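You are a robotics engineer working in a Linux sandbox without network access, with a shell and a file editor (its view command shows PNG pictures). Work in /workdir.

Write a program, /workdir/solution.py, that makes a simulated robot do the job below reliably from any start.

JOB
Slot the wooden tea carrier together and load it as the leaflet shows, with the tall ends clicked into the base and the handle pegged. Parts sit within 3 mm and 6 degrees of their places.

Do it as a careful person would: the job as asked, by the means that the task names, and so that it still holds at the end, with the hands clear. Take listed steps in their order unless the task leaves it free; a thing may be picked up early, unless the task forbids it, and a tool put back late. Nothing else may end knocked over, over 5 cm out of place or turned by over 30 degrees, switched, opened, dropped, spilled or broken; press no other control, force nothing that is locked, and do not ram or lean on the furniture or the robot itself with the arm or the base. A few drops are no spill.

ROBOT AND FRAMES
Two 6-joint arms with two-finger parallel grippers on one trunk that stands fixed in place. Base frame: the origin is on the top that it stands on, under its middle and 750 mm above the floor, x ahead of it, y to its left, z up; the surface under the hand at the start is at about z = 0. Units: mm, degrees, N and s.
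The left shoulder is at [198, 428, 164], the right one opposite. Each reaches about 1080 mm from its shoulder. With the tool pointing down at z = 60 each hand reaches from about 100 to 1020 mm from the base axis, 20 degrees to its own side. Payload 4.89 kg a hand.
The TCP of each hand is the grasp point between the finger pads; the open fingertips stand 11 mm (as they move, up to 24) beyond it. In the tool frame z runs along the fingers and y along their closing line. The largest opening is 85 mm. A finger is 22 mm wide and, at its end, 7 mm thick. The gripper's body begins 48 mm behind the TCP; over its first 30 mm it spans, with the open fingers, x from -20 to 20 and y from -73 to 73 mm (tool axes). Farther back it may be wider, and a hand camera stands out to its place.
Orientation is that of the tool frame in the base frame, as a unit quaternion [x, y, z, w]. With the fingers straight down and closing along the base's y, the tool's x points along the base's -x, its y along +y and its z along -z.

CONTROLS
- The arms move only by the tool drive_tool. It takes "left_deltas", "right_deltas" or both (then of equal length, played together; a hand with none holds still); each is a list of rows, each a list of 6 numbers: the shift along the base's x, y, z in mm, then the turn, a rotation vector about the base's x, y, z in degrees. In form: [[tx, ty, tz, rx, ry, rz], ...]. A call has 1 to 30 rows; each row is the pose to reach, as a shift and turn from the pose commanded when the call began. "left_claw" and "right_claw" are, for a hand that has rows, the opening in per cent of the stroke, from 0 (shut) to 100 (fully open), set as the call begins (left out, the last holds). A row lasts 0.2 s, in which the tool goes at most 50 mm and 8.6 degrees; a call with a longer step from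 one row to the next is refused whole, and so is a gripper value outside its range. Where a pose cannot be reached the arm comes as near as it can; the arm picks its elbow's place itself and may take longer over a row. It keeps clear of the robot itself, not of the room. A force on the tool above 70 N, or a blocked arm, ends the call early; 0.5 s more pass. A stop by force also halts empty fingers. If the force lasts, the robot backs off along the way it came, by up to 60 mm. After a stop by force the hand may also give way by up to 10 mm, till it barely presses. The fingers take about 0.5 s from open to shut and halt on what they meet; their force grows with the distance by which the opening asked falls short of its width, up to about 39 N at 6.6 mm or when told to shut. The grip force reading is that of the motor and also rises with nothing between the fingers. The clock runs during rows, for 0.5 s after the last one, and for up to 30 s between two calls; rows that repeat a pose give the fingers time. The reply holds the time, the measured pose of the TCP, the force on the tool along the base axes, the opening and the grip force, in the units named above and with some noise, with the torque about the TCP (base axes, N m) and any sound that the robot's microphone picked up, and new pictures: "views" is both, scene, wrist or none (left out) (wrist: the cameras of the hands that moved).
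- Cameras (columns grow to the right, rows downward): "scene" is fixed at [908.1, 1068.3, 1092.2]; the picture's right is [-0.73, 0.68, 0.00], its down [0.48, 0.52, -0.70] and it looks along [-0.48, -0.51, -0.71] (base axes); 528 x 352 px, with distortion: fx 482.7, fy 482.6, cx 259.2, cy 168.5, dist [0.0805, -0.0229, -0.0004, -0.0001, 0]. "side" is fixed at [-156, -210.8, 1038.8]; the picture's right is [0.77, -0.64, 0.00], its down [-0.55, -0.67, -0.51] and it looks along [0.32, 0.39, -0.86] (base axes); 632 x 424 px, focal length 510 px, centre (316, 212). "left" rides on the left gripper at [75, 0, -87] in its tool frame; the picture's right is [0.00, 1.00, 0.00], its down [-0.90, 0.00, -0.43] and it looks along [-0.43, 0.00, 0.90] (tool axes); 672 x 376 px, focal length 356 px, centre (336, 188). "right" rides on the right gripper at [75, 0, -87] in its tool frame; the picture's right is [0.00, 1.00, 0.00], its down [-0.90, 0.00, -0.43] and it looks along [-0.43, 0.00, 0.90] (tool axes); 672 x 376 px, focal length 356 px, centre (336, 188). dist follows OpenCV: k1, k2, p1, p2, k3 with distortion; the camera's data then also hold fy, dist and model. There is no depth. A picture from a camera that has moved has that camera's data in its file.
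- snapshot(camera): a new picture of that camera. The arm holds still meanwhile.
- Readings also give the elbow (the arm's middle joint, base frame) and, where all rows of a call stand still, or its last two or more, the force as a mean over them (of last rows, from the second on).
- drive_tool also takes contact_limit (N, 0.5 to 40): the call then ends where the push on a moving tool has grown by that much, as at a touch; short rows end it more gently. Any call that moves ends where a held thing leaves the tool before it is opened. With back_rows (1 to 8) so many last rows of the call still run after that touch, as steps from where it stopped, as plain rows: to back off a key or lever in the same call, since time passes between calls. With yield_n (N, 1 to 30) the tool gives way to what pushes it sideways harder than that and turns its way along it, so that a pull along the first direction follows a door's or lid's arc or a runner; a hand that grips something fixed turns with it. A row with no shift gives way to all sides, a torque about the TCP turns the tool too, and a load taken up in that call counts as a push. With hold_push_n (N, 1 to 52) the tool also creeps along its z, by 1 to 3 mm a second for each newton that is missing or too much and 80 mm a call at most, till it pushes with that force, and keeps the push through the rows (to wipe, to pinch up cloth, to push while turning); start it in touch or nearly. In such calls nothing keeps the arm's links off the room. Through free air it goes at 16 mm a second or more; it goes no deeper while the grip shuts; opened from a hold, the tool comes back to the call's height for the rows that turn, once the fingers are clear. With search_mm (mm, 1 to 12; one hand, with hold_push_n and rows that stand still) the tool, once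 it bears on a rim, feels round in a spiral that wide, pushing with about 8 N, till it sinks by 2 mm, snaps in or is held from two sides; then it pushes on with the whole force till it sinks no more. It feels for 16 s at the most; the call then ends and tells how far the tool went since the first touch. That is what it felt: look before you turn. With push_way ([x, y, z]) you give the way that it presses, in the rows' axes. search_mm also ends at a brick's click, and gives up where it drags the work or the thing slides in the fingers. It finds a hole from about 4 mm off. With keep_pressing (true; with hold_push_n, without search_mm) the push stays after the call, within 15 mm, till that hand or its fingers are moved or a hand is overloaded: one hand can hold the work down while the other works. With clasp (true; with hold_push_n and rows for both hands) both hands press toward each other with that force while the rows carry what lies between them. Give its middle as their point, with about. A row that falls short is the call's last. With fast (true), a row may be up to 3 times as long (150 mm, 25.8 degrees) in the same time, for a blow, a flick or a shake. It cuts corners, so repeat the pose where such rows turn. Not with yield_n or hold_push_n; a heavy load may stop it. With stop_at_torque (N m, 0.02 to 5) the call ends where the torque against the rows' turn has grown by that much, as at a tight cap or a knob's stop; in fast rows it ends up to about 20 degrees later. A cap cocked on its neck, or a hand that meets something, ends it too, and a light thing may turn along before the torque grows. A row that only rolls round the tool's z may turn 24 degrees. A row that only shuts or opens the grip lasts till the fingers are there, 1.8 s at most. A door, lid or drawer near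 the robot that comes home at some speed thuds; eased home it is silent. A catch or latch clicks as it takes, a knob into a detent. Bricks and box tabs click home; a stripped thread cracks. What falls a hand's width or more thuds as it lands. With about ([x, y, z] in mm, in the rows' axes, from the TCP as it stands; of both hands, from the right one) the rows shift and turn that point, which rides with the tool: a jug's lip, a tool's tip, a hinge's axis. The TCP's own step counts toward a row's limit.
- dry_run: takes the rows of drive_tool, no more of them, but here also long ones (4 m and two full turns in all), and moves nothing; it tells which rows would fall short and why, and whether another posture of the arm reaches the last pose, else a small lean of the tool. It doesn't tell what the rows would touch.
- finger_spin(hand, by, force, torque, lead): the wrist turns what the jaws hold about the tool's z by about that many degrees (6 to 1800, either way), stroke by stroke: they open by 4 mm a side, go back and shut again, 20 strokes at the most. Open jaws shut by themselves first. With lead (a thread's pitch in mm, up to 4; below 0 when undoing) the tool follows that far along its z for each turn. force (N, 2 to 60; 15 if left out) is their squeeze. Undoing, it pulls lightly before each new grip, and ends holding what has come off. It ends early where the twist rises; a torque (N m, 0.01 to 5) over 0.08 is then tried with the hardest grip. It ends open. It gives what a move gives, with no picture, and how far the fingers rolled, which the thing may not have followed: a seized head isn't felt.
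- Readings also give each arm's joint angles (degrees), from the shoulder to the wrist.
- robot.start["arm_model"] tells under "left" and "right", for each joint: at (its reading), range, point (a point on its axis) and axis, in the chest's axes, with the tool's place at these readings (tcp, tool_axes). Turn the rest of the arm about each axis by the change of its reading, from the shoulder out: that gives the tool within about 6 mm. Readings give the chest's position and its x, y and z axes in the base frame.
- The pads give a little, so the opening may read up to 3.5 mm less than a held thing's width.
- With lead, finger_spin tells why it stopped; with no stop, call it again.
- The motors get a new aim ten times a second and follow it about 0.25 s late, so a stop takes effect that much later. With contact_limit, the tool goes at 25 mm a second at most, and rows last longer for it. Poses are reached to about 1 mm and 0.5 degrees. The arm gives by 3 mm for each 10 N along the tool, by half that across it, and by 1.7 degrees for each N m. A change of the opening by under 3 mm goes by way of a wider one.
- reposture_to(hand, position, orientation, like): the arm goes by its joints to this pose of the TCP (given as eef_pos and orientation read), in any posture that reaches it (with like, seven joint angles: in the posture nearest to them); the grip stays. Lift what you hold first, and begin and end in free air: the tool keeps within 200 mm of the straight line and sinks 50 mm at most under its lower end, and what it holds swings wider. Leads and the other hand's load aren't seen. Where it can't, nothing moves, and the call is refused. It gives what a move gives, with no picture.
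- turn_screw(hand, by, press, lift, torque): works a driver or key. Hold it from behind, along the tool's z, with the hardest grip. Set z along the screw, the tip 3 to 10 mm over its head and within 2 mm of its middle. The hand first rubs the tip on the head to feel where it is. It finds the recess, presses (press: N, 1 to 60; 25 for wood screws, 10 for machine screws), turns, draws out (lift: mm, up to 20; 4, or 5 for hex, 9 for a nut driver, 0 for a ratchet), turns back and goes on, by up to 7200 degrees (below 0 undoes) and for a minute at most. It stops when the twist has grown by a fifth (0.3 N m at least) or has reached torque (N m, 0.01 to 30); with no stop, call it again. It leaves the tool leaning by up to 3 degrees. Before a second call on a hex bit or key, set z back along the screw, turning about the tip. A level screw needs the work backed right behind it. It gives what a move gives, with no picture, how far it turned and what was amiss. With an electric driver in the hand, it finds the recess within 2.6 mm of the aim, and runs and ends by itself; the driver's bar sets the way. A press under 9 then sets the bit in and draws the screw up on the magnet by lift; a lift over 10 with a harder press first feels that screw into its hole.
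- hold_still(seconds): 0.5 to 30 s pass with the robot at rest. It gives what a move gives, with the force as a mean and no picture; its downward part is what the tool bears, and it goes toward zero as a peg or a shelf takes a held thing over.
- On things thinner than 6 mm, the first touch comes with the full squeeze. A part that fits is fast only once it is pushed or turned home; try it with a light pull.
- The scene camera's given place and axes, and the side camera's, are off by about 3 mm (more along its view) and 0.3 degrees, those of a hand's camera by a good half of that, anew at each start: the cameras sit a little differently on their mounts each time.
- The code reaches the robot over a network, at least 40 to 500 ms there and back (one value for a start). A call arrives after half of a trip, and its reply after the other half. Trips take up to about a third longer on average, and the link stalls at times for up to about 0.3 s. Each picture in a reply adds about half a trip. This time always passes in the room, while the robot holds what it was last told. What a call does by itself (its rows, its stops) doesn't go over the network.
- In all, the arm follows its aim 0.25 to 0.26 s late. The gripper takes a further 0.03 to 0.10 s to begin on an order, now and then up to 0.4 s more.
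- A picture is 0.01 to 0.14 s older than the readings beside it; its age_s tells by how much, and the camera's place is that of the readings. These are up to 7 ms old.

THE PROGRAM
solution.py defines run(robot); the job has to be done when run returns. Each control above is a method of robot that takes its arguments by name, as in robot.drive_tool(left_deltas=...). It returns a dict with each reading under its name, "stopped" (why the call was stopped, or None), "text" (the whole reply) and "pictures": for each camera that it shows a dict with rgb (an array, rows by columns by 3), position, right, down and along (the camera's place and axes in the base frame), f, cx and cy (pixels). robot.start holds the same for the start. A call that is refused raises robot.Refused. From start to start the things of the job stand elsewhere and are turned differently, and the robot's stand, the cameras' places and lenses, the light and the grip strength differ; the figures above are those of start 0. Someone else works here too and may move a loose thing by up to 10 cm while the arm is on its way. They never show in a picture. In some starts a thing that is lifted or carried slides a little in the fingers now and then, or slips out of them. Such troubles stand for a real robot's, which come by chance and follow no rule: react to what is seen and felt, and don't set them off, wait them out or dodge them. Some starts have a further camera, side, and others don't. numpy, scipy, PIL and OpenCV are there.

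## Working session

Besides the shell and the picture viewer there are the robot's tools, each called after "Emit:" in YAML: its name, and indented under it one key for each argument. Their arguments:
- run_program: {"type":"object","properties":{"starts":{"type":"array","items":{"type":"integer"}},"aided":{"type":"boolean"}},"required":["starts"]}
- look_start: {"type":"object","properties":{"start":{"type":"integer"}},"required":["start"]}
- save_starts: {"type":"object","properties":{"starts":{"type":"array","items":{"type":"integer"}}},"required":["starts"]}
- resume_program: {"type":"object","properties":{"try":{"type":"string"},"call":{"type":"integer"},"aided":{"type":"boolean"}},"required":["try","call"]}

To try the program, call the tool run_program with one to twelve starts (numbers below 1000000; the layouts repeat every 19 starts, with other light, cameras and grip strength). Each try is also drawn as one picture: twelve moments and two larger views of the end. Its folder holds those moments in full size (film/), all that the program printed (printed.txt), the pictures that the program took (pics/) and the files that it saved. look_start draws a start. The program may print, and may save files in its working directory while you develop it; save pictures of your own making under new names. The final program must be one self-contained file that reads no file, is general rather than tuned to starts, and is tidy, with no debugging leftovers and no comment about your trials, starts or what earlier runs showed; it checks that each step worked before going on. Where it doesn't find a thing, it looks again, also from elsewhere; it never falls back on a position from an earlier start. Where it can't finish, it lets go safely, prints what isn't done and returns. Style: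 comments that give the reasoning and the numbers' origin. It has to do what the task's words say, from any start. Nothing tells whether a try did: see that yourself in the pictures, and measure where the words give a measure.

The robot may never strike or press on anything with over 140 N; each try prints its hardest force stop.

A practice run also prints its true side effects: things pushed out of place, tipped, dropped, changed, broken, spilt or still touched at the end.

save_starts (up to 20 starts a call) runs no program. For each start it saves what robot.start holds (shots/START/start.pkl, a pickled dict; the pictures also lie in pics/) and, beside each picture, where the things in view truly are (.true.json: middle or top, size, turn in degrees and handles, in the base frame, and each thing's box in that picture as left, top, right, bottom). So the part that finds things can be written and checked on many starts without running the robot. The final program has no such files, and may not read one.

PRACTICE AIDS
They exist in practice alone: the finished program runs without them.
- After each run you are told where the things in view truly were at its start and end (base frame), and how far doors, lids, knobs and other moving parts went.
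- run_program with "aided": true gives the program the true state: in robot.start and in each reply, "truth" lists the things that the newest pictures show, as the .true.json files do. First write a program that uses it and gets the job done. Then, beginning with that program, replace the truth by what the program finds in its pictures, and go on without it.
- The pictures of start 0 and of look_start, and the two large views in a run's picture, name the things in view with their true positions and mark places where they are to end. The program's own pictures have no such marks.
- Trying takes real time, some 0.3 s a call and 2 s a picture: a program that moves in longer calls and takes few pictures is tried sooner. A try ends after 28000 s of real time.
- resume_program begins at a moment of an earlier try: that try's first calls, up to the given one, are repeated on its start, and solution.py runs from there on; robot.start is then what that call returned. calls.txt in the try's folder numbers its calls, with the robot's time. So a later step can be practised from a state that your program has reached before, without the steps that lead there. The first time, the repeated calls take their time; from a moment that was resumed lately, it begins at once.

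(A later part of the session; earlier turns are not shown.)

```bash
cd /workdir && wc -l src/*.py dev/*.py && cat src/a_geometry.py
```

```text
   395 src/a_geometry.py
   199 src/b_arms.py
   319 src/c_motion.py
   264 src/d_vision.py
   220 src/e_find.py
   199 src/f_eyes.py
   231 src/g_plan.py
   243 src/h_job.py
    54 dev/base.py
     5 dev/blob.py
    10 dev/crop.py
    17 dev/e1.py
    39 dev/e2.py
    54 dev/e3.py
    22 dev/e4.py
    40 dev/e5.py
    22 dev/fake.py
    43 dev/g1.py
    33 dev/k1.py
    14 dev/map.py
    20 dev/p1.py
    21 dev/replay.py
    15 dev/s1.py
    11 dev/s2.py
     9 dev/sheet.py
    17 dev/show.py
    42 dev/state.py
    25 dev/truth.py
    35 dev/util.py
    55 dev/vt.py
    23 dev/x1.py
    35 dev/x2.py
    33 dev/x3.py
    11 dev/x4.py
  2775 total
"""Slots the wooden tea carrier together and loads it, in the leaflet's order.

The hand cameras find the parts and fit their edge models. Each grasp and path is chosen with
a model of both arms and of what stands on the table. Joints are made by feel, because their
play (0.4 mm a side) is finer than the arms' steps, and each is checked before the next one.
Units: mm, degrees, N. A pose is a 4 x 4 matrix in the base frame unless it is named otherwise.
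"""
import functools
import itertools

import cv2
import numpy as np
from scipy import ndimage
from scipy.spatial import cKDTree
from scipy.spatial.transform import Rotation

X, Y, Z = np.eye(3)


class Trouble(Exception):
    """A step did not work out; the text says what was seen or felt."""


class Missing(Trouble):
    """Things that belong together are not where they were believed to be."""

    def __init__(self, group, text=None):
        super().__init__(text or f"the {group[0].name} is not where it was")
        self.group = group


class NoWay(Trouble):
    """No free way was found, or the robot would not follow it; nothing was touched."""


# ---------------------------------------------------------------------------------------------
# Poses
# ---------------------------------------------------------------------------------------------

def pose(x=0.0, y=0.0, z=0.0, yaw=0.0, pitch=0.0, roll=0.0):
    T = np.eye(4)
    T[:3, :3] = Rotation.from_euler("ZYX", [yaw, pitch, roll], degrees=True).as_matrix()
    T[:3, 3] = x, y, z
    return T


def inv(T):
    out = np.eye(4)
    out[:3, :3] = T[:3, :3].T
    out[:3, 3] = -T[:3, :3].T @ T[:3, 3]
    return out


def apply(T, points):
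    return np.asarray(points, float) @ T[:3, :3].T + T[:3, 3]


def twist(step):
    """The pose for a shift and a rotation vector, six numbers."""
    T = np.eye(4)
    T[:3, :3] = Rotation.from_rotvec(step[3:], degrees=True).as_matrix()
    T[:3, 3] = step[:3]
    return T


def untwist(T):
    return np.r_[T[:3, 3], Rotation.from_matrix(T[:3, :3]).as_rotvec(degrees=True)]


def moved(T, shift):
    out = T.copy()
    out[:3, 3] += shift
    return out


def delta(start, end):
    """The shift and turn in base axes from one pose to another: a row of drive_tool."""
    turn = Rotation.from_matrix(end[:3, :3] @ start[:3, :3].T)
    return np.r_[end[:3, 3] - start[:3, 3], turn.as_rotvec(degrees=True)]


def between(start, end, share):
    step = delta(start, end) * share
    T = twist(step)
    T[:3, :3] = T[:3, :3] @ start[:3, :3]
    T[:3, 3] += start[:3, 3]
    return T


def norm(v):
    return np.linalg.norm(v, axis=-1)


def unit(v):
    return v / np.maximum(norm(v), 1e-9)[..., None]


def yaw_of(T):
    return np.degrees(np.arctan2(T[1, 0], T[0, 0]))


def tilt_of(T):
    return np.degrees(np.arccos(np.clip(T[2, 2], -1, 1)))


def wrap(angle, period=360):
    return (angle + period / 2) % period - period / 2


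def beads(start, end, spacing):
    """Evenly spaced points from start to end, both included."""
    start, end = np.array(start, float), np.array(end, float)
    return np.linspace(start, end, max(2, int(np.ceil(norm(end - start) / spacing)) + 1))


FINGERS_DOWN = pose(pitch=180)  # the tool's z down and its camera on the side of -x


def tool_at(x, y, z, yaw=0.0, lean=0.0):
    """A tool pose. A lean above 0 points the fingers away from the camera's side."""
    return pose(x, y, z, yaw, -lean) @ FINGERS_DOWN


# ---------------------------------------------------------------------------------------------
# Shapes: solids to keep clear of, balls for when they are carried, and edges to look for
# ---------------------------------------------------------------------------------------------

def lift_outline(points, axis, level):
    """Points of a flat outline in space; the outline's axes are the two other than `axis`."""
    return np.insert(np.asarray(points, float), axis, level, axis=1)


def outward_normals(outline):
    sides = np.roll(outline, -1, 0) - outline
    area = np.sum(outline[:, 0] * sides[:, 1] - outline[:, 1] * sides[:, 0])
    return unit(np.c_[sides[:, 1], -sides[:, 0]]) * np.sign(area)


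class Solid:
    """A convex outline drawn out along one axis from low to high."""

    def __init__(self, outline, axis, low, high):
        outline = np.array(outline, float)
        sides = outward_normals(outline)
        self.normals = np.vstack([lift_outline(sides, axis, 0), np.eye(3)[axis], -np.eye(3)[axis]])
        self.offsets = np.r_[np.sum(sides * outline, 1), high, -low]
        self.corners = np.vstack([lift_outline(outline, axis, level) for level in (low, high)])

    def distance(self, points):
        heights = points @ self.normals.T - self.offsets
        side, cap = heights[..., :-2].max(-1), heights[..., -2:].max(-1)
        outside = np.hypot(np.maximum(side, 0), np.maximum(cap, 0))
        return outside + np.minimum(np.maximum(side, cap), 0)

    def hides(self, eye, points, grow):
        """Whether the solid, grown all round, stands between the eye and each point."""
        room = self.offsets + grow - self.normals @ eye
        rate = (points - eye) @ self.normals.T
        rate[np.abs(rate) < 1e-9] = 1e-9
        reach = room / rate
        enter = np.where(rate < 0, reach, 0).max(1)
        leave = np.where(rate > 0, reach, 1).min(1)
        return np.maximum(enter, 0) < np.minimum(leave, 1)


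def block(x0, x1, y0, y1, z0, z1):
    return Solid([(x0, y0), (x1, y0), (x1, y1), (x0, y1)], 2, z0, z1)


def drum(radius, z0, z1):
    angles = np.radians(np.arange(0, 360, 22.5))
    return Solid(radius * np.c_[np.cos(angles), np.sin(angles)], 2, z0, z1)


def mirrored(half):
    """An outline that is symmetric about its second axis, from its right half."""
    return list(half) + [(-a, b) for a, b in reversed(half)]


def outline_edges(outline, axis, low, high, hole=False):
    """Edges of a drawn-out outline as (start, end, one face's normal, the other's)."""
    outline = np.array(outline, float)
    sides = lift_outline(outward_normals(outline), axis, 0) * (-1 if hole else 1)
    lower, upper = (lift_outline(outline, axis, level) for level in (low, high))
    cap, edges = np.eye(3)[axis], []
    for i in range(len(outline)):
        j = (i + 1) % len(outline)
        edges += [(lower[i], lower[j], sides[i], -cap), (upper[i], upper[j], sides[i], cap)]
        if sides[i] @ sides[j] < 0.8:
            edges.append((lower[j], upper[j], sides[i], sides[j]))
    return edges


class Shape:
    """A thing's form in its own frame, whose origin is the middle of its foot.

    edges are straight; rings are (x, radius, z, +1 for an outer or -1 for an inner rim, +1 if
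    the flat face looks up); walls are (radius, z, radius, z) of turned surfaces, which show
    only their contour.
    """

    def __init__(self, name, solids, balls=(), edges=(), rings=(), walls=(), pitch=4.0):
        self.name, self.solids, self.walls = name, solids, walls
        self.balls = np.array(balls, float).reshape(-1, 4)
        corners = np.vstack([solid.corners for solid in solids])
        self.low, self.high = corners.min(0), corners.max(0)
        self.middle, self.radius = (self.low + self.high) / 2, norm(self.high - self.low) / 2
        self.round = len(walls) > 0
        rows = []  # point, tangent, two normals, number of the edge
        for number, (start, end, first, second) in enumerate(edges):
            start, end = np.array(start, float), np.array(end, float)
            length = norm(end - start)
            along = (end - start) / length
            if length >= 5:  # shorter edges drown in the blur of their corners
                spacing = pitch if length > 20 else 1.5
                rows += [np.r_[point, along, first, second, number]
                         for point in beads(start + 2 * along, end - 2 * along, spacing)]
        for number, (x, radius, z, outer, up) in enumerate(rings, len(edges)):
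            for a in np.linspace(0, 2 * np.pi, int(np.clip(2.5 * radius, 20, 56)), False):
                out = np.array([np.cos(a), np.sin(a), 0])
                rows.append(np.r_[radius * out + (x, 0, z), np.cross(Z, out), outer * out, up * Z,
                                  number])
        self.samples = np.array(rows).reshape(-1, 13)

    def distance(self, points):
        return np.min([solid.distance(points) for solid in self.solids], 0)

    def edges_seen_from(self, eye):
        """Points, tangents and edge numbers of the edges that face the eye (own frame)."""
        s = self.samples
        sight = unit(eye - s[:, :3])
        s = s[np.maximum(np.sum(sight * s[:, 6:9], 1), np.sum(sight * s[:, 9:12], 1)) > 0.05]
        parts = [s[:, [0, 1, 2, 3, 4, 5, 12]]]
        away, heading = max(norm(eye[:2]), 1e-6), np.arctan2(eye[1], eye[0])
        for number, (r0, z0, r1, z1) in enumerate(self.walls):
            # The contour lies where the wall's normal is square to the line of sight.
            slope = (r1 - r0) / (z1 - z0)
            cosine = (r0 + slope * (eye[2] - z0)) / away
            for side in (-1, 1) if abs(cosine) < 0.95 else ():
                a = heading + side * np.arccos(cosine)
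                ends = [np.array([r * np.cos(a), r * np.sin(a), z]) for r, z in ((r0, z0), (r1, z1))]
                points = beads(*ends, 2.5)
                tail = np.r_[unit(ends[1] - ends[0]), -3 * number - side - 2]
                parts.append(np.c_[points, np.tile(tail, (len(points), 1))])
        s = np.vstack(parts)
        return s[:, :3], s[:, 3:6], s[:, 6]


def balls_along(path, radius, spacing):
    return [(*point, radius) for start, end in zip(path, path[1:])
            for point in beads(start, end, spacing)]


# The kit's sizes, measured on hand-camera pictures redrawn on a millimetre grid.
BASE_TOP, GROOVE_FLOOR = 18.0, 8.0
END_GROOVE, CROSS_GROOVE, RAIL_NOTCH = 114.0, 38.0, 74.0  # from the carrier's middle
WINDOW = 115.0     # the middle of a tall end's 20 x 16 window above its foot
PEG_HOLE = 130.0   # from the bar's middle
PEG_SHAFT = 24.0   # the length of a peg below its head
RACK_FLOOR, BAR_REST = 5.0, 24.0  # where boards stand in their racks and the bar lies on its own


def notched(level, depth, places):
    """Outline points, toward -x, of 9 mm notches with 2.5 mm chamfers; depth < 0 cuts down."""
    lip = np.sign(depth) * 2.5
    return [(x + dx, level + dz) for x in sorted(places, reverse=True) for dx, dz in (
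        (7, 0), (4.5, lip), (4.5, depth), (-4.5, depth), (-4.5, lip), (-7, 0))]


def board(name, outline, pieces, holes=()):
    """An 8 mm board along x. The solid pieces are convex and leave the notches filled."""
    edges = outline_edges(outline, 1, -4, 4)
    for hole in holes:
        edges += outline_edges(hole, 1, -4, 4, hole=True)
    balls = []
    for piece in pieces:
        piece = np.array(piece, float)
        inner = lift_outline(piece - 4 * np.sign(piece - piece.mean(0)), 1, 0)
        balls += balls_along([*inner, inner[0]], 4.5, 14)
    return Shape(name, [Solid(piece, 1, -4, 4) for piece in pieces], balls, edges)


def plain_board(name, half, height, top=(), bottom=()):
    outline = ([(half, 0), (half, height)] + notched(height, -21, top)
               + [(-half, height), (-half, 0)] + notched(0, 21.5, bottom)[::-1])
    return board(name, outline, [mirrored([(half, 0), (half, height)])])


def tall_end():
    neck = [(25, 100), (22.5, 125), (19.5, 131), (13, 134)]
    outline = mirrored([(90, 0), (90, 52)] + notched(52, -21, [RAIL_NOTCH]) + [(55, 52)] + neck)
    pieces = [mirrored([(90, 0), (90, 52)]), mirrored([(55, 52), (25, 100)]), mirrored(neck)]
    return board("tall end", outline, pieces, [mirrored([(10, WINDOW - 8), (10, WINDOW + 8)])])


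def grooved_base():
    def top_edges(x, half_x, half_y, hole):
        outline = [(x + a * half_x, b * half_y) for a, b in ((-1, -1), (1, -1), (1, 1), (-1, 1))]
        edges = outline_edges(outline, 2, 0, BASE_TOP, hole)
        return [edge for edge in edges if min(edge[0][2], edge[1][2]) > 0]

    edges = top_edges(0, 134, 98, False)
    for x in (-END_GROOVE, -CROSS_GROOVE, CROSS_GROOVE, END_GROOVE):
        edges += top_edges(x, 4.5, 90.6, True)
    rim = [(x, y, 10) for x, y in ((-125, -89), (125, -89), (125, 89), (-125, 89), (-125, -89))]
    return Shape("base", [block(-134, 134, -98, 98, 0, BASE_TOP)], balls_along(rim, 9.5, 12), edges)


def handle_bar():
    outline = mirrored([(146, -9), (149, -6), (149, 6), (146, 9)])
    edges = outline_edges(outline, 2, 0, 14)
    edges = [edge for edge in edges if max(abs(edge[0][0]), abs(edge[1][0])) < 149]
    for end in (-1, 1):  # the tips are chamfered by 3 mm all round
        edges += [((149 * end, -6, z), (149 * end, 6, z), end * X, up * Z)
                  for z, up in ((11, 1), (3, -1))]
        edges += [((149 * end, 6 * side, 3), (149 * end, 6 * side, 11), end * X, side * Y)
                  for side in (-1, 1)]
    return Shape("handle bar", [block(-146, 146, -9, 9, 0, 14)],
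                 balls_along([(-141, 0, 7), (141, 0, 7)], 9, 12), edges,
                 rings=[(x, 4.4, 14, -1, 1) for x in (-PEG_HOLE, PEG_HOLE)])


def rack(name, half_x, half_y, height):
    outline = mirrored([(half_x, -half_y), (half_x, half_y)])
    edges = [edge for edge in outline_edges(outline, 2, 0, height) if edge[3][2] > 0]
    return Shape(name, [block(-half_x, half_x, -half_y, half_y, 0, height)], edges=edges)


def leaflet():
    """420 x 300 mm, leaning back at 60 degrees over a foot 200 deep; origin under its lower edge."""
    corners = [(0, -210, 2), (0, 210, 2), (150, 210, 262), (150, -210, 262)]
    face = np.array([-0.866, 0, 0.5])
    edges = [(corners[i - 1], corners[i], face, face) for i in range(4)]
    return Shape("leaflet", [Solid([(0, 0), (200, 0), (152, 262), (149, 262)], 1, -210, 210)],
                 edges=edges, pitch=8)


def turned(name, steps, rings, walls, edges=()):
    """A round thing; steps are (radius, z0, z1) of the drums that make it up."""
    balls = []
    for radius, z0, z1 in steps:
        small = min(radius, 6.0, (z1 - z0) / 2)
        count = 1 if small == radius else int(np.ceil(radius / 2))
        for a in np.linspace(0, 2 * np.pi, count, False):
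            foot = (radius - small) * np.array([np.cos(a), np.sin(a), 0])
            balls += balls_along([foot + (z0 + small) * Z, foot + (z1 - small) * Z], small, 16)
    return Shape(name, [drum(*step) for step in steps], balls, edges,
                 [(0, *ring) for ring in rings], walls)


def creamer():
    """A belly under a flared rim, which is drawn out toward +x for the spout."""
    edges = []
    for side in (-1, 1):  # the rim shows as a bright line with two edges
        rim = [(28 + side, -2.5), (28 + side, 2.5)] + [
            (21.6 + 1.2 * side) * np.array([np.cos(a), np.sin(a)]) for a in np.radians(np.linspace(44, 316, 15))]
        edges += [edge for edge in outline_edges(rim, 2, 0, 74, hole=side < 0) if edge[3][2] > 0]
    return turned("creamer", [(26.5, 0, 42), (22.5, 42, 74)], [],
                  [(26.5, 9, 26.5, 22), (26, 29, 21, 48)], edges)


BASE, TALL_END, BAR, LEAFLET = grooved_base(), tall_end(), handle_bar(), leaflet()
CROSS = plain_board("cross board", 90, 52, top=(-RAIL_NOTCH, 0, RAIL_NOTCH))
CENTRE = plain_board("centre board", 108, 42, bottom=(-CROSS_GROOVE, CROSS_GROOVE))
RAIL = plain_board("side rail", 128, 42,
                   bottom=(-END_GROOVE, -CROSS_GROOVE, CROSS_GROOVE, END_GROOVE))
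END_RACK, RAIL_RACK = rack("end rack", 99, 77, 18), rack("rail rack", 135, 57, 18)
BAR_RACK = rack("bar rack", 110, 36, BAR_REST)
PEG = turned("peg", [(3.7, 0, PEG_SHAFT), (7.5, PEG_SHAFT, 50)],
             [(6.8, 49, 1, 1), (7.3, PEG_SHAFT + 0.5, 1, -1), (2.2, 0, 1, -1)],
             [(7.5, 25, 7.5, 46), (3.7, 5, 3.7, 20)])
CUP = turned("cup", [(22, 0, 20), (25.5, 20, 40), (27.5, 40, 68)],
             [(27.5, 68, 1, 1), (24.3, 68, -1, 1)], [(22.5, 4, 27.3, 40), (27.5, 44, 27.5, 65)])
POT = turned("sugar pot", [(27, 0, 58)],
             [(27, 58, 1, 1), (23.5, 58, -1, 1), (26.5, 1.5, 1, -1)], [(27, 5, 27, 55)])
CREAMER = creamer()
LID = turned("lid", [(27, 0, 10), (7.5, 10, 27)],
             [(27, 6.5, 1, 1), (7.3, 26, 1, 1)], [(7.5, 15, 7.5, 24)])

# The camera mast between the arms: foot, bracket and pole.
MAST = Shape("mast", [drum(56, 0, 75), block(-120, 80, -34, 34, 70, 112),
                      Solid([(-21, 100), (15, 100), (-210, 1050), (-246, 1050)], 1, -18, 18)])


class Thing:
    """Something on the table, in a hand or in the carrier, and where it is believed to be."""

    def __init__(self, shape, at):
        self.shape, self.pose = shape, at
        self.name = shape.name
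        self.group = [self]  # the things that it stands in or with, itself included

    @property
    def middle(self):
        return apply(self.pose, self.shape.middle)
```

```bash
cd /workdir && cat src/b_arms.py
```

```text
# ---------------------------------------------------------------------------------------------
# The arms: kinematics and room
# ---------------------------------------------------------------------------------------------

OPEN = 85.0  # the full stroke


def fingertip(gap):
    """How far the tips stand beyond the TCP: the pads swing on 57 mm links, from 24 to 11."""
    return 24 - 54.6 * (1 - np.sqrt(1 - ((gap / 2 - 5.2) / 57.15) ** 2))


def linkage(gap):
    """(y, z) in the tool frame of one finger's root, outer pivot and knuckle."""
    tip = fingertip(gap)
    knuckle = np.interp(gap, (0, 30, OPEN), (56, 61, 65)), -np.interp(gap, (0, 30, OPEN), (63, 72, 86))
    return (gap / 2 + 8, tip - 42), (gap / 2 + 26, tip - 50), knuckle


@functools.cache
def hand_balls(gap):
    """The gripper with its camera as balls in the tool frame, from its silhouettes."""
    tip, (root, pivot, knuckle) = fingertip(gap), linkage(gap)
    balls = [(0, y, z, 20) for y, z in ((-7, -68), (7, -68), (-22, -80), (22, -80))]
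    balls += [(25 * np.cos(a), 25 * np.sin(a), -111, 15) for a in np.arange(8) * np.pi / 4]
    balls += [(0, 0, -135, 40), (81, 0, -97, 20), (60, 0, -108, 10), (46, 0, -115, 10),
              (-39, 0, -95, 19), (-39, 0, -108, 19)]
    for side in (-1, 1):
        for x in (-7.5, 0, 7.5):
            y = side * (gap / 2 + 3.6)
            balls += balls_along([(x, y, tip - 3.6), (x, y, tip - 33)], 3.6, 8)
        for x in (-1, 1):
            y = side * (gap / 2 + 9)
            balls += balls_along([(4 * x, y, tip - 11), (4 * x, y, tip - 34)], 4.7, 8)
            path = [(8.5 * x, side * y, z) for y, z in ((18, -66), root, pivot, knuckle)]
            balls += balls_along(path, 8.5, 14)
    return np.array(balls, float)


@functools.cache
def hand_shape(gap):
    """The gripper as solids in the tool frame, for what it hides."""
    tip, (root, pivot, knuckle) = fingertip(gap), linkage(gap)
    solids = [block(-20, 20, -28, 28, -100, -48), drum(38, -200, -97)]
    for side in (-1, 1):
        def piece(points, half):
            points = np.array(points, np.float32) * np.float32([side, 1])
            return Solid(cv2.convexHull(points)[:, 0], 0, -half, half)

        inner = gap / 2
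        solids += [piece([(inner, tip), (inner + 7, tip), (inner, tip - 38), (inner + 7, tip - 38)], 11),
                   piece([(inner + y, tip - z) for y in (7, 14) for z in (5, 45)], 8),
                   piece([np.add(point, (y, z)) for point in ((18, -66), root, pivot, knuckle)
                          for y in (-7, 7) for z in (-7, 7)], 18)]
    return Shape("hand", solids)


class Arm:
    """One arm: its joints, its gripper and what that holds."""

    def __init__(self, name, model, chest):
        self.name, self.side = name, 1 if name == "right" else -1
        points = np.array(model["point"]) + chest
        self.hub = np.round(points[0])  # on the first axis, level with the shoulder
        across = unit(points[1] - points[0])
        self.offsets = (points[[1, 3, 5]] - points[0]) @ across  # upper arm, forearm, wrist
        self.upper = np.sqrt(norm(points[3] - points[1]) ** 2 - np.diff(self.offsets)[0] ** 2)
        self.fore = norm(points[4] - points[3])
        tcp, fingers = np.array(model["tcp"]) + chest, np.array(model["tool_axes"][2])
        self.tool_length = (tcp - points[5]) @ fingers
        self.wrist = norm(tcp - self.tool_length * fingers - points[5])
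        # Limits with 4 degrees to spare, and away from the stretched elbow and the straight
        # wrist, where small tool moves need large joint moves.
        self.limits = np.delete(np.array(model["range"]), 2, 0) + (4, -4)
        self.limits[2, 0], self.limits[4] = 18, (25, 155)
        self.q, self.tool, self.gap = np.zeros(6), np.eye(4), OPEN
        self.held, self.grip = None, None  # a thing, and its pose in the tool frame
        self.lens = np.eye(4)              # the reported camera in the tool frame
        self.eye = np.eye(4)               # the true camera in the frame of the reported one
        self.level = 0.0                   # what to add to the heights that this arm reports

    def frames(self, q):
        """The joints' places, the shoulder's side and the tool's poses for rows of angles."""
        a = np.radians(np.atleast_2d(q)).T[:, :, None]
        ahead = np.cos(a[0]) * X + self.side * np.sin(a[0]) * Y
        across = self.side * np.cross(Z, ahead)

        def toward(angle):
            return np.sin(angle) * ahead + np.cos(angle) * Z

        elbow = self.hub + self.upper * toward(a[1])
        wrist1 = elbow + self.fore * toward(a[1] + a[2])
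        link = toward(a[1] + a[2] - a[3] + np.pi / 2)
        wrist2 = wrist1 + self.offsets[2] * across
        wrist3 = wrist2 + self.wrist * link
        z = np.sin(a[4]) * toward(a[1] + a[2] - a[3] + np.pi) + np.cos(a[4]) * across
        x = -np.cos(a[5]) * link - self.side * np.sin(a[5]) * np.cross(z, link)
        tools = np.tile(np.eye(4), (len(x), 1, 1))
        tools[:, :3] = np.stack([x, np.cross(z, x), z, wrist3 + self.tool_length * z], 2)
        return (elbow, wrist1, wrist2, wrist3, link, ahead, across), tools

    def tools(self, q):
        return self.frames(q)[1]

    def solve(self, tools):
        """Joint angles in the elbow-up posture for tool poses; NaN where there are none."""
        tools = np.asarray(tools).reshape(-1, 4, 4)
        x, z = tools[:, :3, 0], tools[:, :3, 2]
        w = tools[:, :3, 3] - self.tool_length * z - self.hub
        with np.errstate(invalid="ignore", divide="ignore"):
            share = self.offsets[2] / norm(w[:, :2])
            share[share > 0.85] = np.nan  # the first joint would have to race here
            heading = np.arctan2(w[:, 1], w[:, 0]) - self.side * np.arcsin(share)
            ahead = np.c_[np.cos(heading), np.sin(heading), 0 * heading]
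            bend = np.arccos(np.sum(z * self.side * np.cross(Z, ahead), 1))
            pitch = np.arctan2(-np.sum(z * ahead, 1), -z[:, 2])
            link = np.cos(pitch)[:, None] * ahead - np.sin(pitch)[:, None] * Z
            w = w - self.wrist * link
            out, up = np.sum(w * ahead, 1), w[:, 2]
            elbow = np.arccos((out ** 2 + up ** 2 - self.upper ** 2 - self.fore ** 2)
                              / (2 * self.upper * self.fore))
            shoulder = np.arctan2(out, up) - np.arctan2(self.fore * np.sin(elbow),
                                                        self.upper + self.fore * np.cos(elbow))
            roll = np.arctan2(-self.side * np.sum(x * np.cross(z, link), 1), -np.sum(x * link, 1))
            q = np.degrees(np.c_[self.side * heading, shoulder, elbow, shoulder + elbow - pitch,
                                 bend, roll])
            q[:, 0] = wrap(q[:, 0])
            q[~np.all((q > self.limits[:, 0]) & (q < self.limits[:, 1]), 1)] = np.nan
        return q

    def link_balls(self, q):
        """Balls of the column, upper arm, forearm and wrist for rows of angles, and the tools.

        The radii are those of the housings and tubes as the scene camera shows them; toward the
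        elbow they are 20 mm more, since the robot's own guard keeps that much further off there.
        """
        (elbow, wrist1, wrist2, wrist3, link, ahead, across), tools = self.frames(q)
        hub, z = self.hub + 0 * elbow, tools[:, :3, 2]
        outer, inner = self.offsets[0] * across, self.offsets[1] * across

        def row(start, end, radius, count):
            centres = np.linspace(start, end, count, axis=1)
            return np.concatenate([centres, np.full((len(centres), count, 1), radius)], 2)

        cap = [row(hub + outer + 46 * across + 38 * (np.cos(a) * ahead + np.sin(a) * Z),
                   hub, 22, 1) for a in np.arange(8) * np.pi / 4]
        groups = ([row(hub * (1, 1, 0), hub * (1, 1, 0), 77, 1),
                   row(hub * (1, 1, 0.3), hub + 10 * Z, 64, 5)],
                  [row(hub + 0.5 * outer, hub + outer, 62, 3), *cap,
                   row(hub + outer, elbow + outer, np.linspace(50, 74, 13)[:, None], 13),
                   row(elbow + 1.1 * outer, elbow + inner, 74, 5)],
                  [row(elbow + inner, wrist1 + inner, 42, 13),
                   row(elbow + inner, 0.8 * elbow + 0.2 * wrist1 + inner, 56, 3)],
                  [row(wrist1 - 20 * across, wrist2, 44, 6), row(wrist2 - 22 * link, wrist3, 44, 5),
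                   row(wrist3 - 22 * z, wrist3 + 80 * z, 43, 5)])
        return [np.concatenate(group, 1) for group in groups], tools

    def carried_balls(self, tools, gap, load=None):
        """Balls of the gripper and of its load, (shape, pose in the tool frame), at tool poses."""
        def place(balls):
            centres = balls[:, :3] @ tools[:, :3, :3].transpose(0, 2, 1) + tools[:, None, :3, 3]
            return np.concatenate([centres, np.tile(balls[:, 3:], (len(tools), 1, 1))], 2)

        held = np.zeros((0, 4))
        if load:
            held = np.c_[apply(load[1], load[0].balls[:, :3]), load[0].balls[:, 3]]
        return place(hand_balls(round(gap))), place(held)

    @property
    def load(self):
        return (self.held.shape, self.grip) if self.held else None

    def all_balls(self, q):
        links, tools = self.link_balls(q)
        return np.concatenate([*links, *self.carried_balls(tools, self.gap, self.load)], 1)[0]


def gaps_between(first, second):
    """The least gap, for each configuration, between two sets of balls."""
    if not first.shape[-2] or not second.shape[-2]:
        return np.full(len(first), np.inf)
    a, b = first[..., :3], second[..., :3]
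    squares = (np.sum(a * a, -1)[..., None] + np.sum(b * b, -1)[..., None, :]
               - 2 * a @ np.swapaxes(b, -1, -2))
    gaps = np.sqrt(np.maximum(squares, 0)) - first[..., 3:] - second[..., None, :, 3]
    return gaps.min((-1, -2))


def gaps_to(things, balls, enough=60.0):
    """The least gap, for each configuration, from balls to things; exact up to `enough`."""
    gaps = np.full(balls.shape[:2], enough)
    for thing in things:
        near = norm(balls[..., :3] - thing.middle) - balls[..., 3] < thing.shape.radius + enough
        if near.any():
            found = thing.shape.distance(apply(inv(thing.pose), balls[near][:, :3]))
            gaps[near] = np.minimum(gaps[near], found - balls[near][:, 3])
    return gaps.min(1, initial=enough)
```

```bash
cd /workdir && cat src/c_motion.py
```

```text
# ---------------------------------------------------------------------------------------------
# Moving
# ---------------------------------------------------------------------------------------------

ROW_SHIFT, ROW_TURN = 45.0, 8.0  # a little under what a row may do
TRAVEL_MARGIN = 20.0   # to things, for fast moves: these cut corners by some 10 mm
ROBOT_MARGIN = 26.0    # the robot's own guard stops the arm at about 20 mm by this model
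OVER_ALL = 165.0       # above the tallest thing that somebody may move (a tall end, 142)
TUCKED = -20, 55, 35, 90, 0  # the joints after the first: the hand 640 high, 220 from the column
TABLE_X = -90.0, 680.0  # a load stays over this part of the table, in case it slips

# Where the arms do not go: the chairs behind the table and the wall beyond it.
KEEP_OUT = [Thing(Shape("chairs", [block(-900, -260, -1200, 1200, -300, 200)]), np.eye(4)),
            Thing(Shape("wall", [block(860, 1200, -1500, 1500, -300, 1500)]), np.eye(4)),
            Thing(MAST, np.eye(4))]
GROUND = Thing(Shape("table", [block(-130, 700, -900, 900, -30, 0)]), np.eye(4))


def sweep(poses, shift=12.0, turn=4.0):
    """Poses close enough together to check the straight runs between the given ones."""
    out = [poses[0]]
    for start, end in zip(poses, poses[1:]):
        step = delta(start, end)
        count = int(np.ceil(max(norm(step[:3]) / shift, norm(step[3:]) / turn, 1)))
        out += [between(start, end, (i + 1) / count) for i in range(count)]
    return np.array(out)


def camera_pose(picture):
    T = np.eye(4)
    T[:3] = np.array([picture[key] for key in ("right", "down", "along", "position")]).T
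    T[:3, :3] = Rotation.from_matrix(T[:3, :3]).as_matrix()
    return T


def eased(length):
    """Shares of a run that is `length` full rows long; it starts and ends with short rows."""
    count = int(np.ceil(length + min(1.6, 3 * length) + 1e-6))
    steps = np.minimum(0.25 + 0.4 * np.minimum(np.arange(count), np.arange(count)[::-1]), 1)
    while steps.sum() < length:
        steps = np.insert(steps, len(steps) // 2, 1.0)
    return np.cumsum(steps) / steps.sum()


class Run:
    """Straight runs of the tool close to things, with the opening and the load that it has.

    `gripped` may touch the fingers, and `bearing` may touch the load.
    """

    def __init__(self, poses, gap, load=None, gripped=(), bearing=(), margin=2.0):
        self.poses, self.gap, self.load = poses, gap, load
        self.gripped, self.bearing, self.margin = gripped, bearing, margin


class Rig:
    """The two arms among the things on the table."""

    def __init__(self, robot):
        self.robot, start = robot, robot.start
        chest = np.array(start["chest position"])
        self.arms = [Arm(name, start["arm_model"][name], chest) for name in ("left", "right")]
        self.things = []
        self.guesses = []  # solids to keep clear of where things are not yet found
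        self.robot_margin = ROBOT_MARGIN
        self.heard = []
        self.random = np.random.default_rng(0)
        self.read(start)
        for arm in self.arms:
            arm.aim = arm.tool
            arm.lens = inv(arm.tool) @ camera_pose(start["pictures"][arm.name])

    def other(self, arm):
        return self.arms[arm is self.arms[0]]

    def read(self, reply):
        for arm in self.arms:
            arm.tool = np.eye(4)
            arm.tool[:3, :3] = Rotation.from_quat(reply[arm.name + "_orientation"]).as_matrix()
            arm.tool[:3, 3] = reply[arm.name + "_eef_pos"] + arm.level * Z
            arm.q = np.delete(reply[arm.name + "_joint angles"], 2)
            arm.gap = min(reply[arm.name + "_finger_gap"], OPEN)
            arm.force = np.array(reply[arm.name + "_force"])
            arm.torque = np.array(reply[arm.name + "_wrist_torque"])
            if arm.held:
                arm.held.pose = arm.tool @ arm.grip
        return reply

    # --- room ---

    def slack(self, arm, q, run=None, partner=None):
        """For rows of angles, the clearance beyond what is needed; below 0 they are not free.

        Without a run, the hand is as it is now and needs room to travel. `partner` gives
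        the other arm's balls where it is not to be taken as it stands.
        """
        run = run or Run(None, arm.gap, arm.load, margin=TRAVEL_MARGIN)
        other = self.other(arm)
        (column, upper, fore, wrist), tools = arm.link_balls(q)
        hand, load = arm.carried_balls(tools, run.gap, run.load)
        links, end = np.concatenate([upper, fore, wrist], 1), np.concatenate([hand, load], 1)
        moving = np.concatenate([links, end], 1)
        things = [thing for thing in self.things + self.guesses if thing not in (arm.held, other.held)]
        partner = other.all_balls(other.q) if partner is None else partner
        gaps = [gaps_to(things, links) - 8,
                gaps_to([t for t in things if t not in run.gripped], hand) - run.margin,
                gaps_to([t for t in things if t not in (*run.gripped, *run.bearing)], load)
                - run.margin,
                gaps_to(KEEP_OUT, moving) - 15,
                gaps_between(end, np.concatenate([column, upper], 1)) - self.robot_margin,
                gaps_between(np.concatenate([fore, wrist], 1), column) - self.robot_margin,
                gaps_between(end, fore) - 10,
                gaps_between(moving, partner) - self.robot_margin,
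                (links[..., 2] - links[..., 3]).min(1) - 20,
                (hand[..., 2] - hand[..., 3]).min(1) - min(run.margin, 10) + 1]
        if run.load:
            middle = (tools @ run.load[1])[:, 0] @ np.r_[run.load[0].middle, 1]
            gaps += [middle - TABLE_X[0], TABLE_X[1] - middle]
            if not run.bearing:
                gaps.append((load[..., 2] - load[..., 3]).min(1) - run.margin)
        return np.min(gaps, 0)

    def room_for(self, arm, runs, partner=None, down_to=0.0):
        """The least slack along the runs, or the first found below `down_to`; -inf where the arm
        cannot follow them."""
        angles = [arm.solve(sweep(run.poses)) for run in runs]
        if any(np.isnan(q).any() or np.abs(np.diff(q, axis=0)).max(initial=0) > 40 for q in angles):
            return -np.inf
        least = np.inf
        for run, q in zip(runs, angles):
            for part in (q[-1:], q[:-1]):  # the end is the likeliest to be tight
                if len(part) and least >= down_to:
                    least = min(least, self.slack(arm, part, run, partner).min())
        return least

    def post(self, arm):
        """The balls of an arm that stay where they are however it moves."""
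        return arm.link_balls(arm.q)[0][0][0]

    # --- planning ---

    def free(self, arm, path, allowance):
        """Whether a path of straight legs in joint space is free."""
        for start, end in zip(path, path[1:]):
            q = beads(start, end, 3.0)
            for part in (q[1::5], np.delete(q, np.s_[1::5], 0)):
                if not len(part):
                    continue
                # An end that is itself tight may be left or neared, but not made tighter.
                allowed = np.min([np.where(norm(part - at) < 25, spare, 0) for at, spare in allowance], 0)
                if (self.slack(arm, part) < allowed).any():
                    return False
        return True

    def route(self, arm, goal, wander):
        """Joint angles from here to the goal: straight, else up and over, else with the swing of
        the first joint apart, else by wandering."""
        start = arm.q
        allowance = [(q, min(self.slack(arm, q)[0] - 2, 0)) for q in (start, goal)]
        if self.free(arm, [start, goal], allowance):
            return [start, goal]
        ends = arm.tools(np.array([start, goal]))
        detours = [arm.solve([moved(T, max(height - T[2, 3], 0) * Z) for T in ends])
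                   for height in (300, 380, 460, 540)]
        detours += [[np.r_[start[0], goal[1:]]], [np.r_[goal[0], start[1:]]]]
        for detour in detours:
            path = [start, *detour, goal]
            if not np.isnan(detour).any() and self.free(arm, path, allowance):
                return path
        trees = [[start]], [[goal]]  # each entry is a path from the tree's root
        for turn in range(wander):
            heading, out = np.radians(self.random.uniform(-180, 180)), self.random.uniform(250, 700)
            spot = arm.hub + out * np.array([np.cos(heading), np.sin(heading), 0])
            q = arm.solve(tool_at(*spot[:2], self.random.uniform(250, 600),
                                  self.random.uniform(-180, 180)))[0]
            if np.isnan(q[0]) or self.slack(arm, q)[0] < 0:
                continue
            reached = []
            for tree in trees:
                near = sorted(tree, key=lambda path: norm(path[-1] - q))[:3]
                path = next((p for p in near if self.free(arm, [p[-1], q], allowance)), None)
                if path:
                    tree.append(path + [q])
                    reached.append(path)
            if len(reached) == 2:
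                return reached[0] + [q] + reached[1][::-1]
        return None

    def rests(self, arm):
        """Joint angles in which the idle arm can wait, the nearest first."""
        swings = sorted(range(-160, 161, 16), key=lambda swing: abs(swing - arm.q[0]))
        return [np.r_[swing, TUCKED] for swing in swings]

    def rests_for(self, arm, runs):
        """Yields the other arm's rests that leave this one room for the runs."""
        other = self.other(arm)
        links, tools = arm.link_balls(np.vstack([arm.solve(sweep(run.poses, 30, 10)) for run in runs]))
        balls = [np.concatenate([*links, *arm.carried_balls(tools, max(run.gap for run in runs))], 1)]
        balls += [arm.carried_balls(sweep(run.poses, 30, 10), run.gap, run.load)[1] for run in runs]
        for q in self.rests(other):
            partner = other.all_balls(q)
            if (all(gaps_between(some, partner).min() > self.robot_margin + 2 for some in balls)
                    and self.slack(other, q, partner=self.post(arm))[0] >= 0):
                yield q

    def way_to(self, arm, goal, rests, wander):
        """(arm, path) for the other arm to one of its rests, and for this one to the goal."""
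        other = self.other(arm)
        here = other.q
        for rest in rests:
            if rest is here or self.slack(other, rest)[0] >= 0:
                aside = [here] if rest is here else self.route(other, rest, wander // 4)
                if aside:
                    other.q = rest
                    path = self.route(arm, goal, wander)
                    other.q = here
                    if path:
                        return [(other, aside), (arm, path)]
                wander //= 2
        return None

    def travel(self, arm, target, runs=(), alone=False):
        """Takes the hand through free air to a pose. Unless it is to move alone, the other arm
        is tucked away where it leaves room for the way there and for the runs that follow."""
        goal, here = arm.solve(target)[0], arm.q
        runs = [*runs, Run([target], arm.gap, arm.load)]
        if self.room_for(arm, runs, None if alone else self.post(self.other(arm))) < 0:
            raise NoWay(f"no room for the {arm.name} hand at {target[:3, 3].round()}")
        rests = [self.other(arm).q] if alone else list(self.rests_for(arm, runs))
        # An arm that stands in the other's way steps aside first: low if it has a load to keep.
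        low = (-10, 95, 85, 90, here[5]) if arm.held else TUCKED
        steps = [] if alone else [np.r_[here[0] + swing, low] for swing in (0, -30, 30, -60, 60)]
        for step, wander in [(here, 0), *((q, 0) for q in steps), (here, 120)]:
            if step is here or abs(step[0]) < 160 and self.slack(arm, step)[0] >= 0:
                aside = [here] if step is here else self.route(arm, step, 0)
                arm.q = step
                paths = aside and self.way_to(arm, goal, rests, wander)
                arm.q = here
                if paths:
                    for mover, path in [(arm, aside), *paths]:
                        self.follow(mover, path)
                    return
        raise NoWay(f"no free way for the {arm.name} hand to {target[:3, 3].round()}")

    # --- driving ---

    def drive(self, arm, poses, opening=None, **options):
        """One call of drive_tool through the poses. Returns its reply."""
        options[arm.name + "_deltas"] = [delta(arm.aim, T).tolist() for T in poses]
        if opening is not None:
            options[arm.name + "_claw"] = float(np.clip(100 * opening / OPEN, 0, 100))
        reply = self.read(self.robot.drive_tool(**options))
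        self.heard += [line for line in reply["text"].splitlines() if line.startswith("heard")]
        # Rows count from the pose last commanded. After a stop that is where the tool stands.
        arm.aim = poses[-1]
        if reply["stopped"] or "hold_push_n" in options or "out of reach" in reply["text"]:
            arm.aim = arm.tool
        for hand in self.arms:
            if hand.held and hand.gap < 2.5:  # the thinnest hold is 5.9 mm
                thing, hand.held = hand.held, None
                raise Missing([thing], f"the {thing.name} slipped out of the {hand.name} hand")
        return reply

    def drive_all(self, arm, poses):
        """Drives through free air; anything that stops the hand there is a trouble."""
        turn = sum(norm(delta(a, b)[3:]) for a, b in zip([arm.aim, *poses], poses))
        most = 30 if turn < 170 else 21  # a rotation vector stands for half a turn at most
        for part in np.array_split(np.array(poses), int(np.ceil(len(poses) / most))):
            reply = self.drive(arm, part)
            if reply["stopped"]:
                raise Trouble(f"the {arm.name} hand was stopped on its way: {reply['stopped']}")
            if "out of reach" in reply["text"] and norm(delta(part[-1], arm.tool)) > 3:
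                raise NoWay(f"the {arm.name} hand fell short of {part[-1][:3, 3].round()}")

    def follow(self, arm, path):
        poses = []
        for start, end in zip(path, path[1:]):
            if np.abs(end - start).max() < 0.6:
                continue
            tools = arm.tools(np.linspace(start, end, 40))
            steps = np.array([delta(a, b) for a, b in zip(tools, tools[1:])])
            rows = np.r_[0, np.cumsum(np.max([norm(steps[:, :3]) / ROW_SHIFT, norm(steps[:, 3:]) / ROW_TURN,
                                              np.full(39, np.abs(end - start).max() / 39 / 14)], 0))]
            shares = np.interp(eased(rows[-1]) * rows[-1], rows, np.linspace(0, 1, 40))
            poses += list(arm.tools(start + shares[:, None] * (end - start)))
        if poses:
            self.drive_all(arm, poses)

    def line(self, arm, *targets, speed=ROW_SHIFT):
        """Straight moves through free air, with rows of `speed` mm at most."""
        poses = []
        for start, end in zip([arm.aim, *targets], targets):
            step = delta(start, end)
            length = max(norm(step[:3]) / speed, norm(step[3:]) / ROW_TURN, 0.01)
            poses += [between(start, end, share) for share in eased(length)]
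        self.drive_all(arm, poses)

    def feel(self, arm, target, limit, step=4.0):
        """A slow straight move that ends at a touch of `limit` N. Returns whether it did."""
        move = delta(arm.aim, target)
        count = int(np.clip(np.ceil(max(norm(move[:3]) / step, norm(move[3:]) / 1.5)), 1, 30))
        rows = [between(arm.aim, target, (i + 1) / count) for i in range(count)]
        return bool(self.drive(arm, rows, contact_limit=limit)["stopped"])

    def settle(self, arm, target, point=(0, 0, 0), within=0.5):
        """Corrects the aim until a point that rides on the tool reads right. The joints stick
        and slip by about 0.7 mm, so three corrections do all that can be done."""
        for _ in range(3):
            off = apply(target, point) - apply(arm.tool, point)
            turn = delta(arm.tool, target)[3:]
            if norm(off) < within and norm(turn) < 0.3:
                break
            self.drive(arm, [target @ inv(arm.tool) @ arm.aim] * 2)

    def open(self, arm, gap):
        if abs(arm.gap - gap) > 1.5:
            self.drive(arm, [arm.aim], gap)
```

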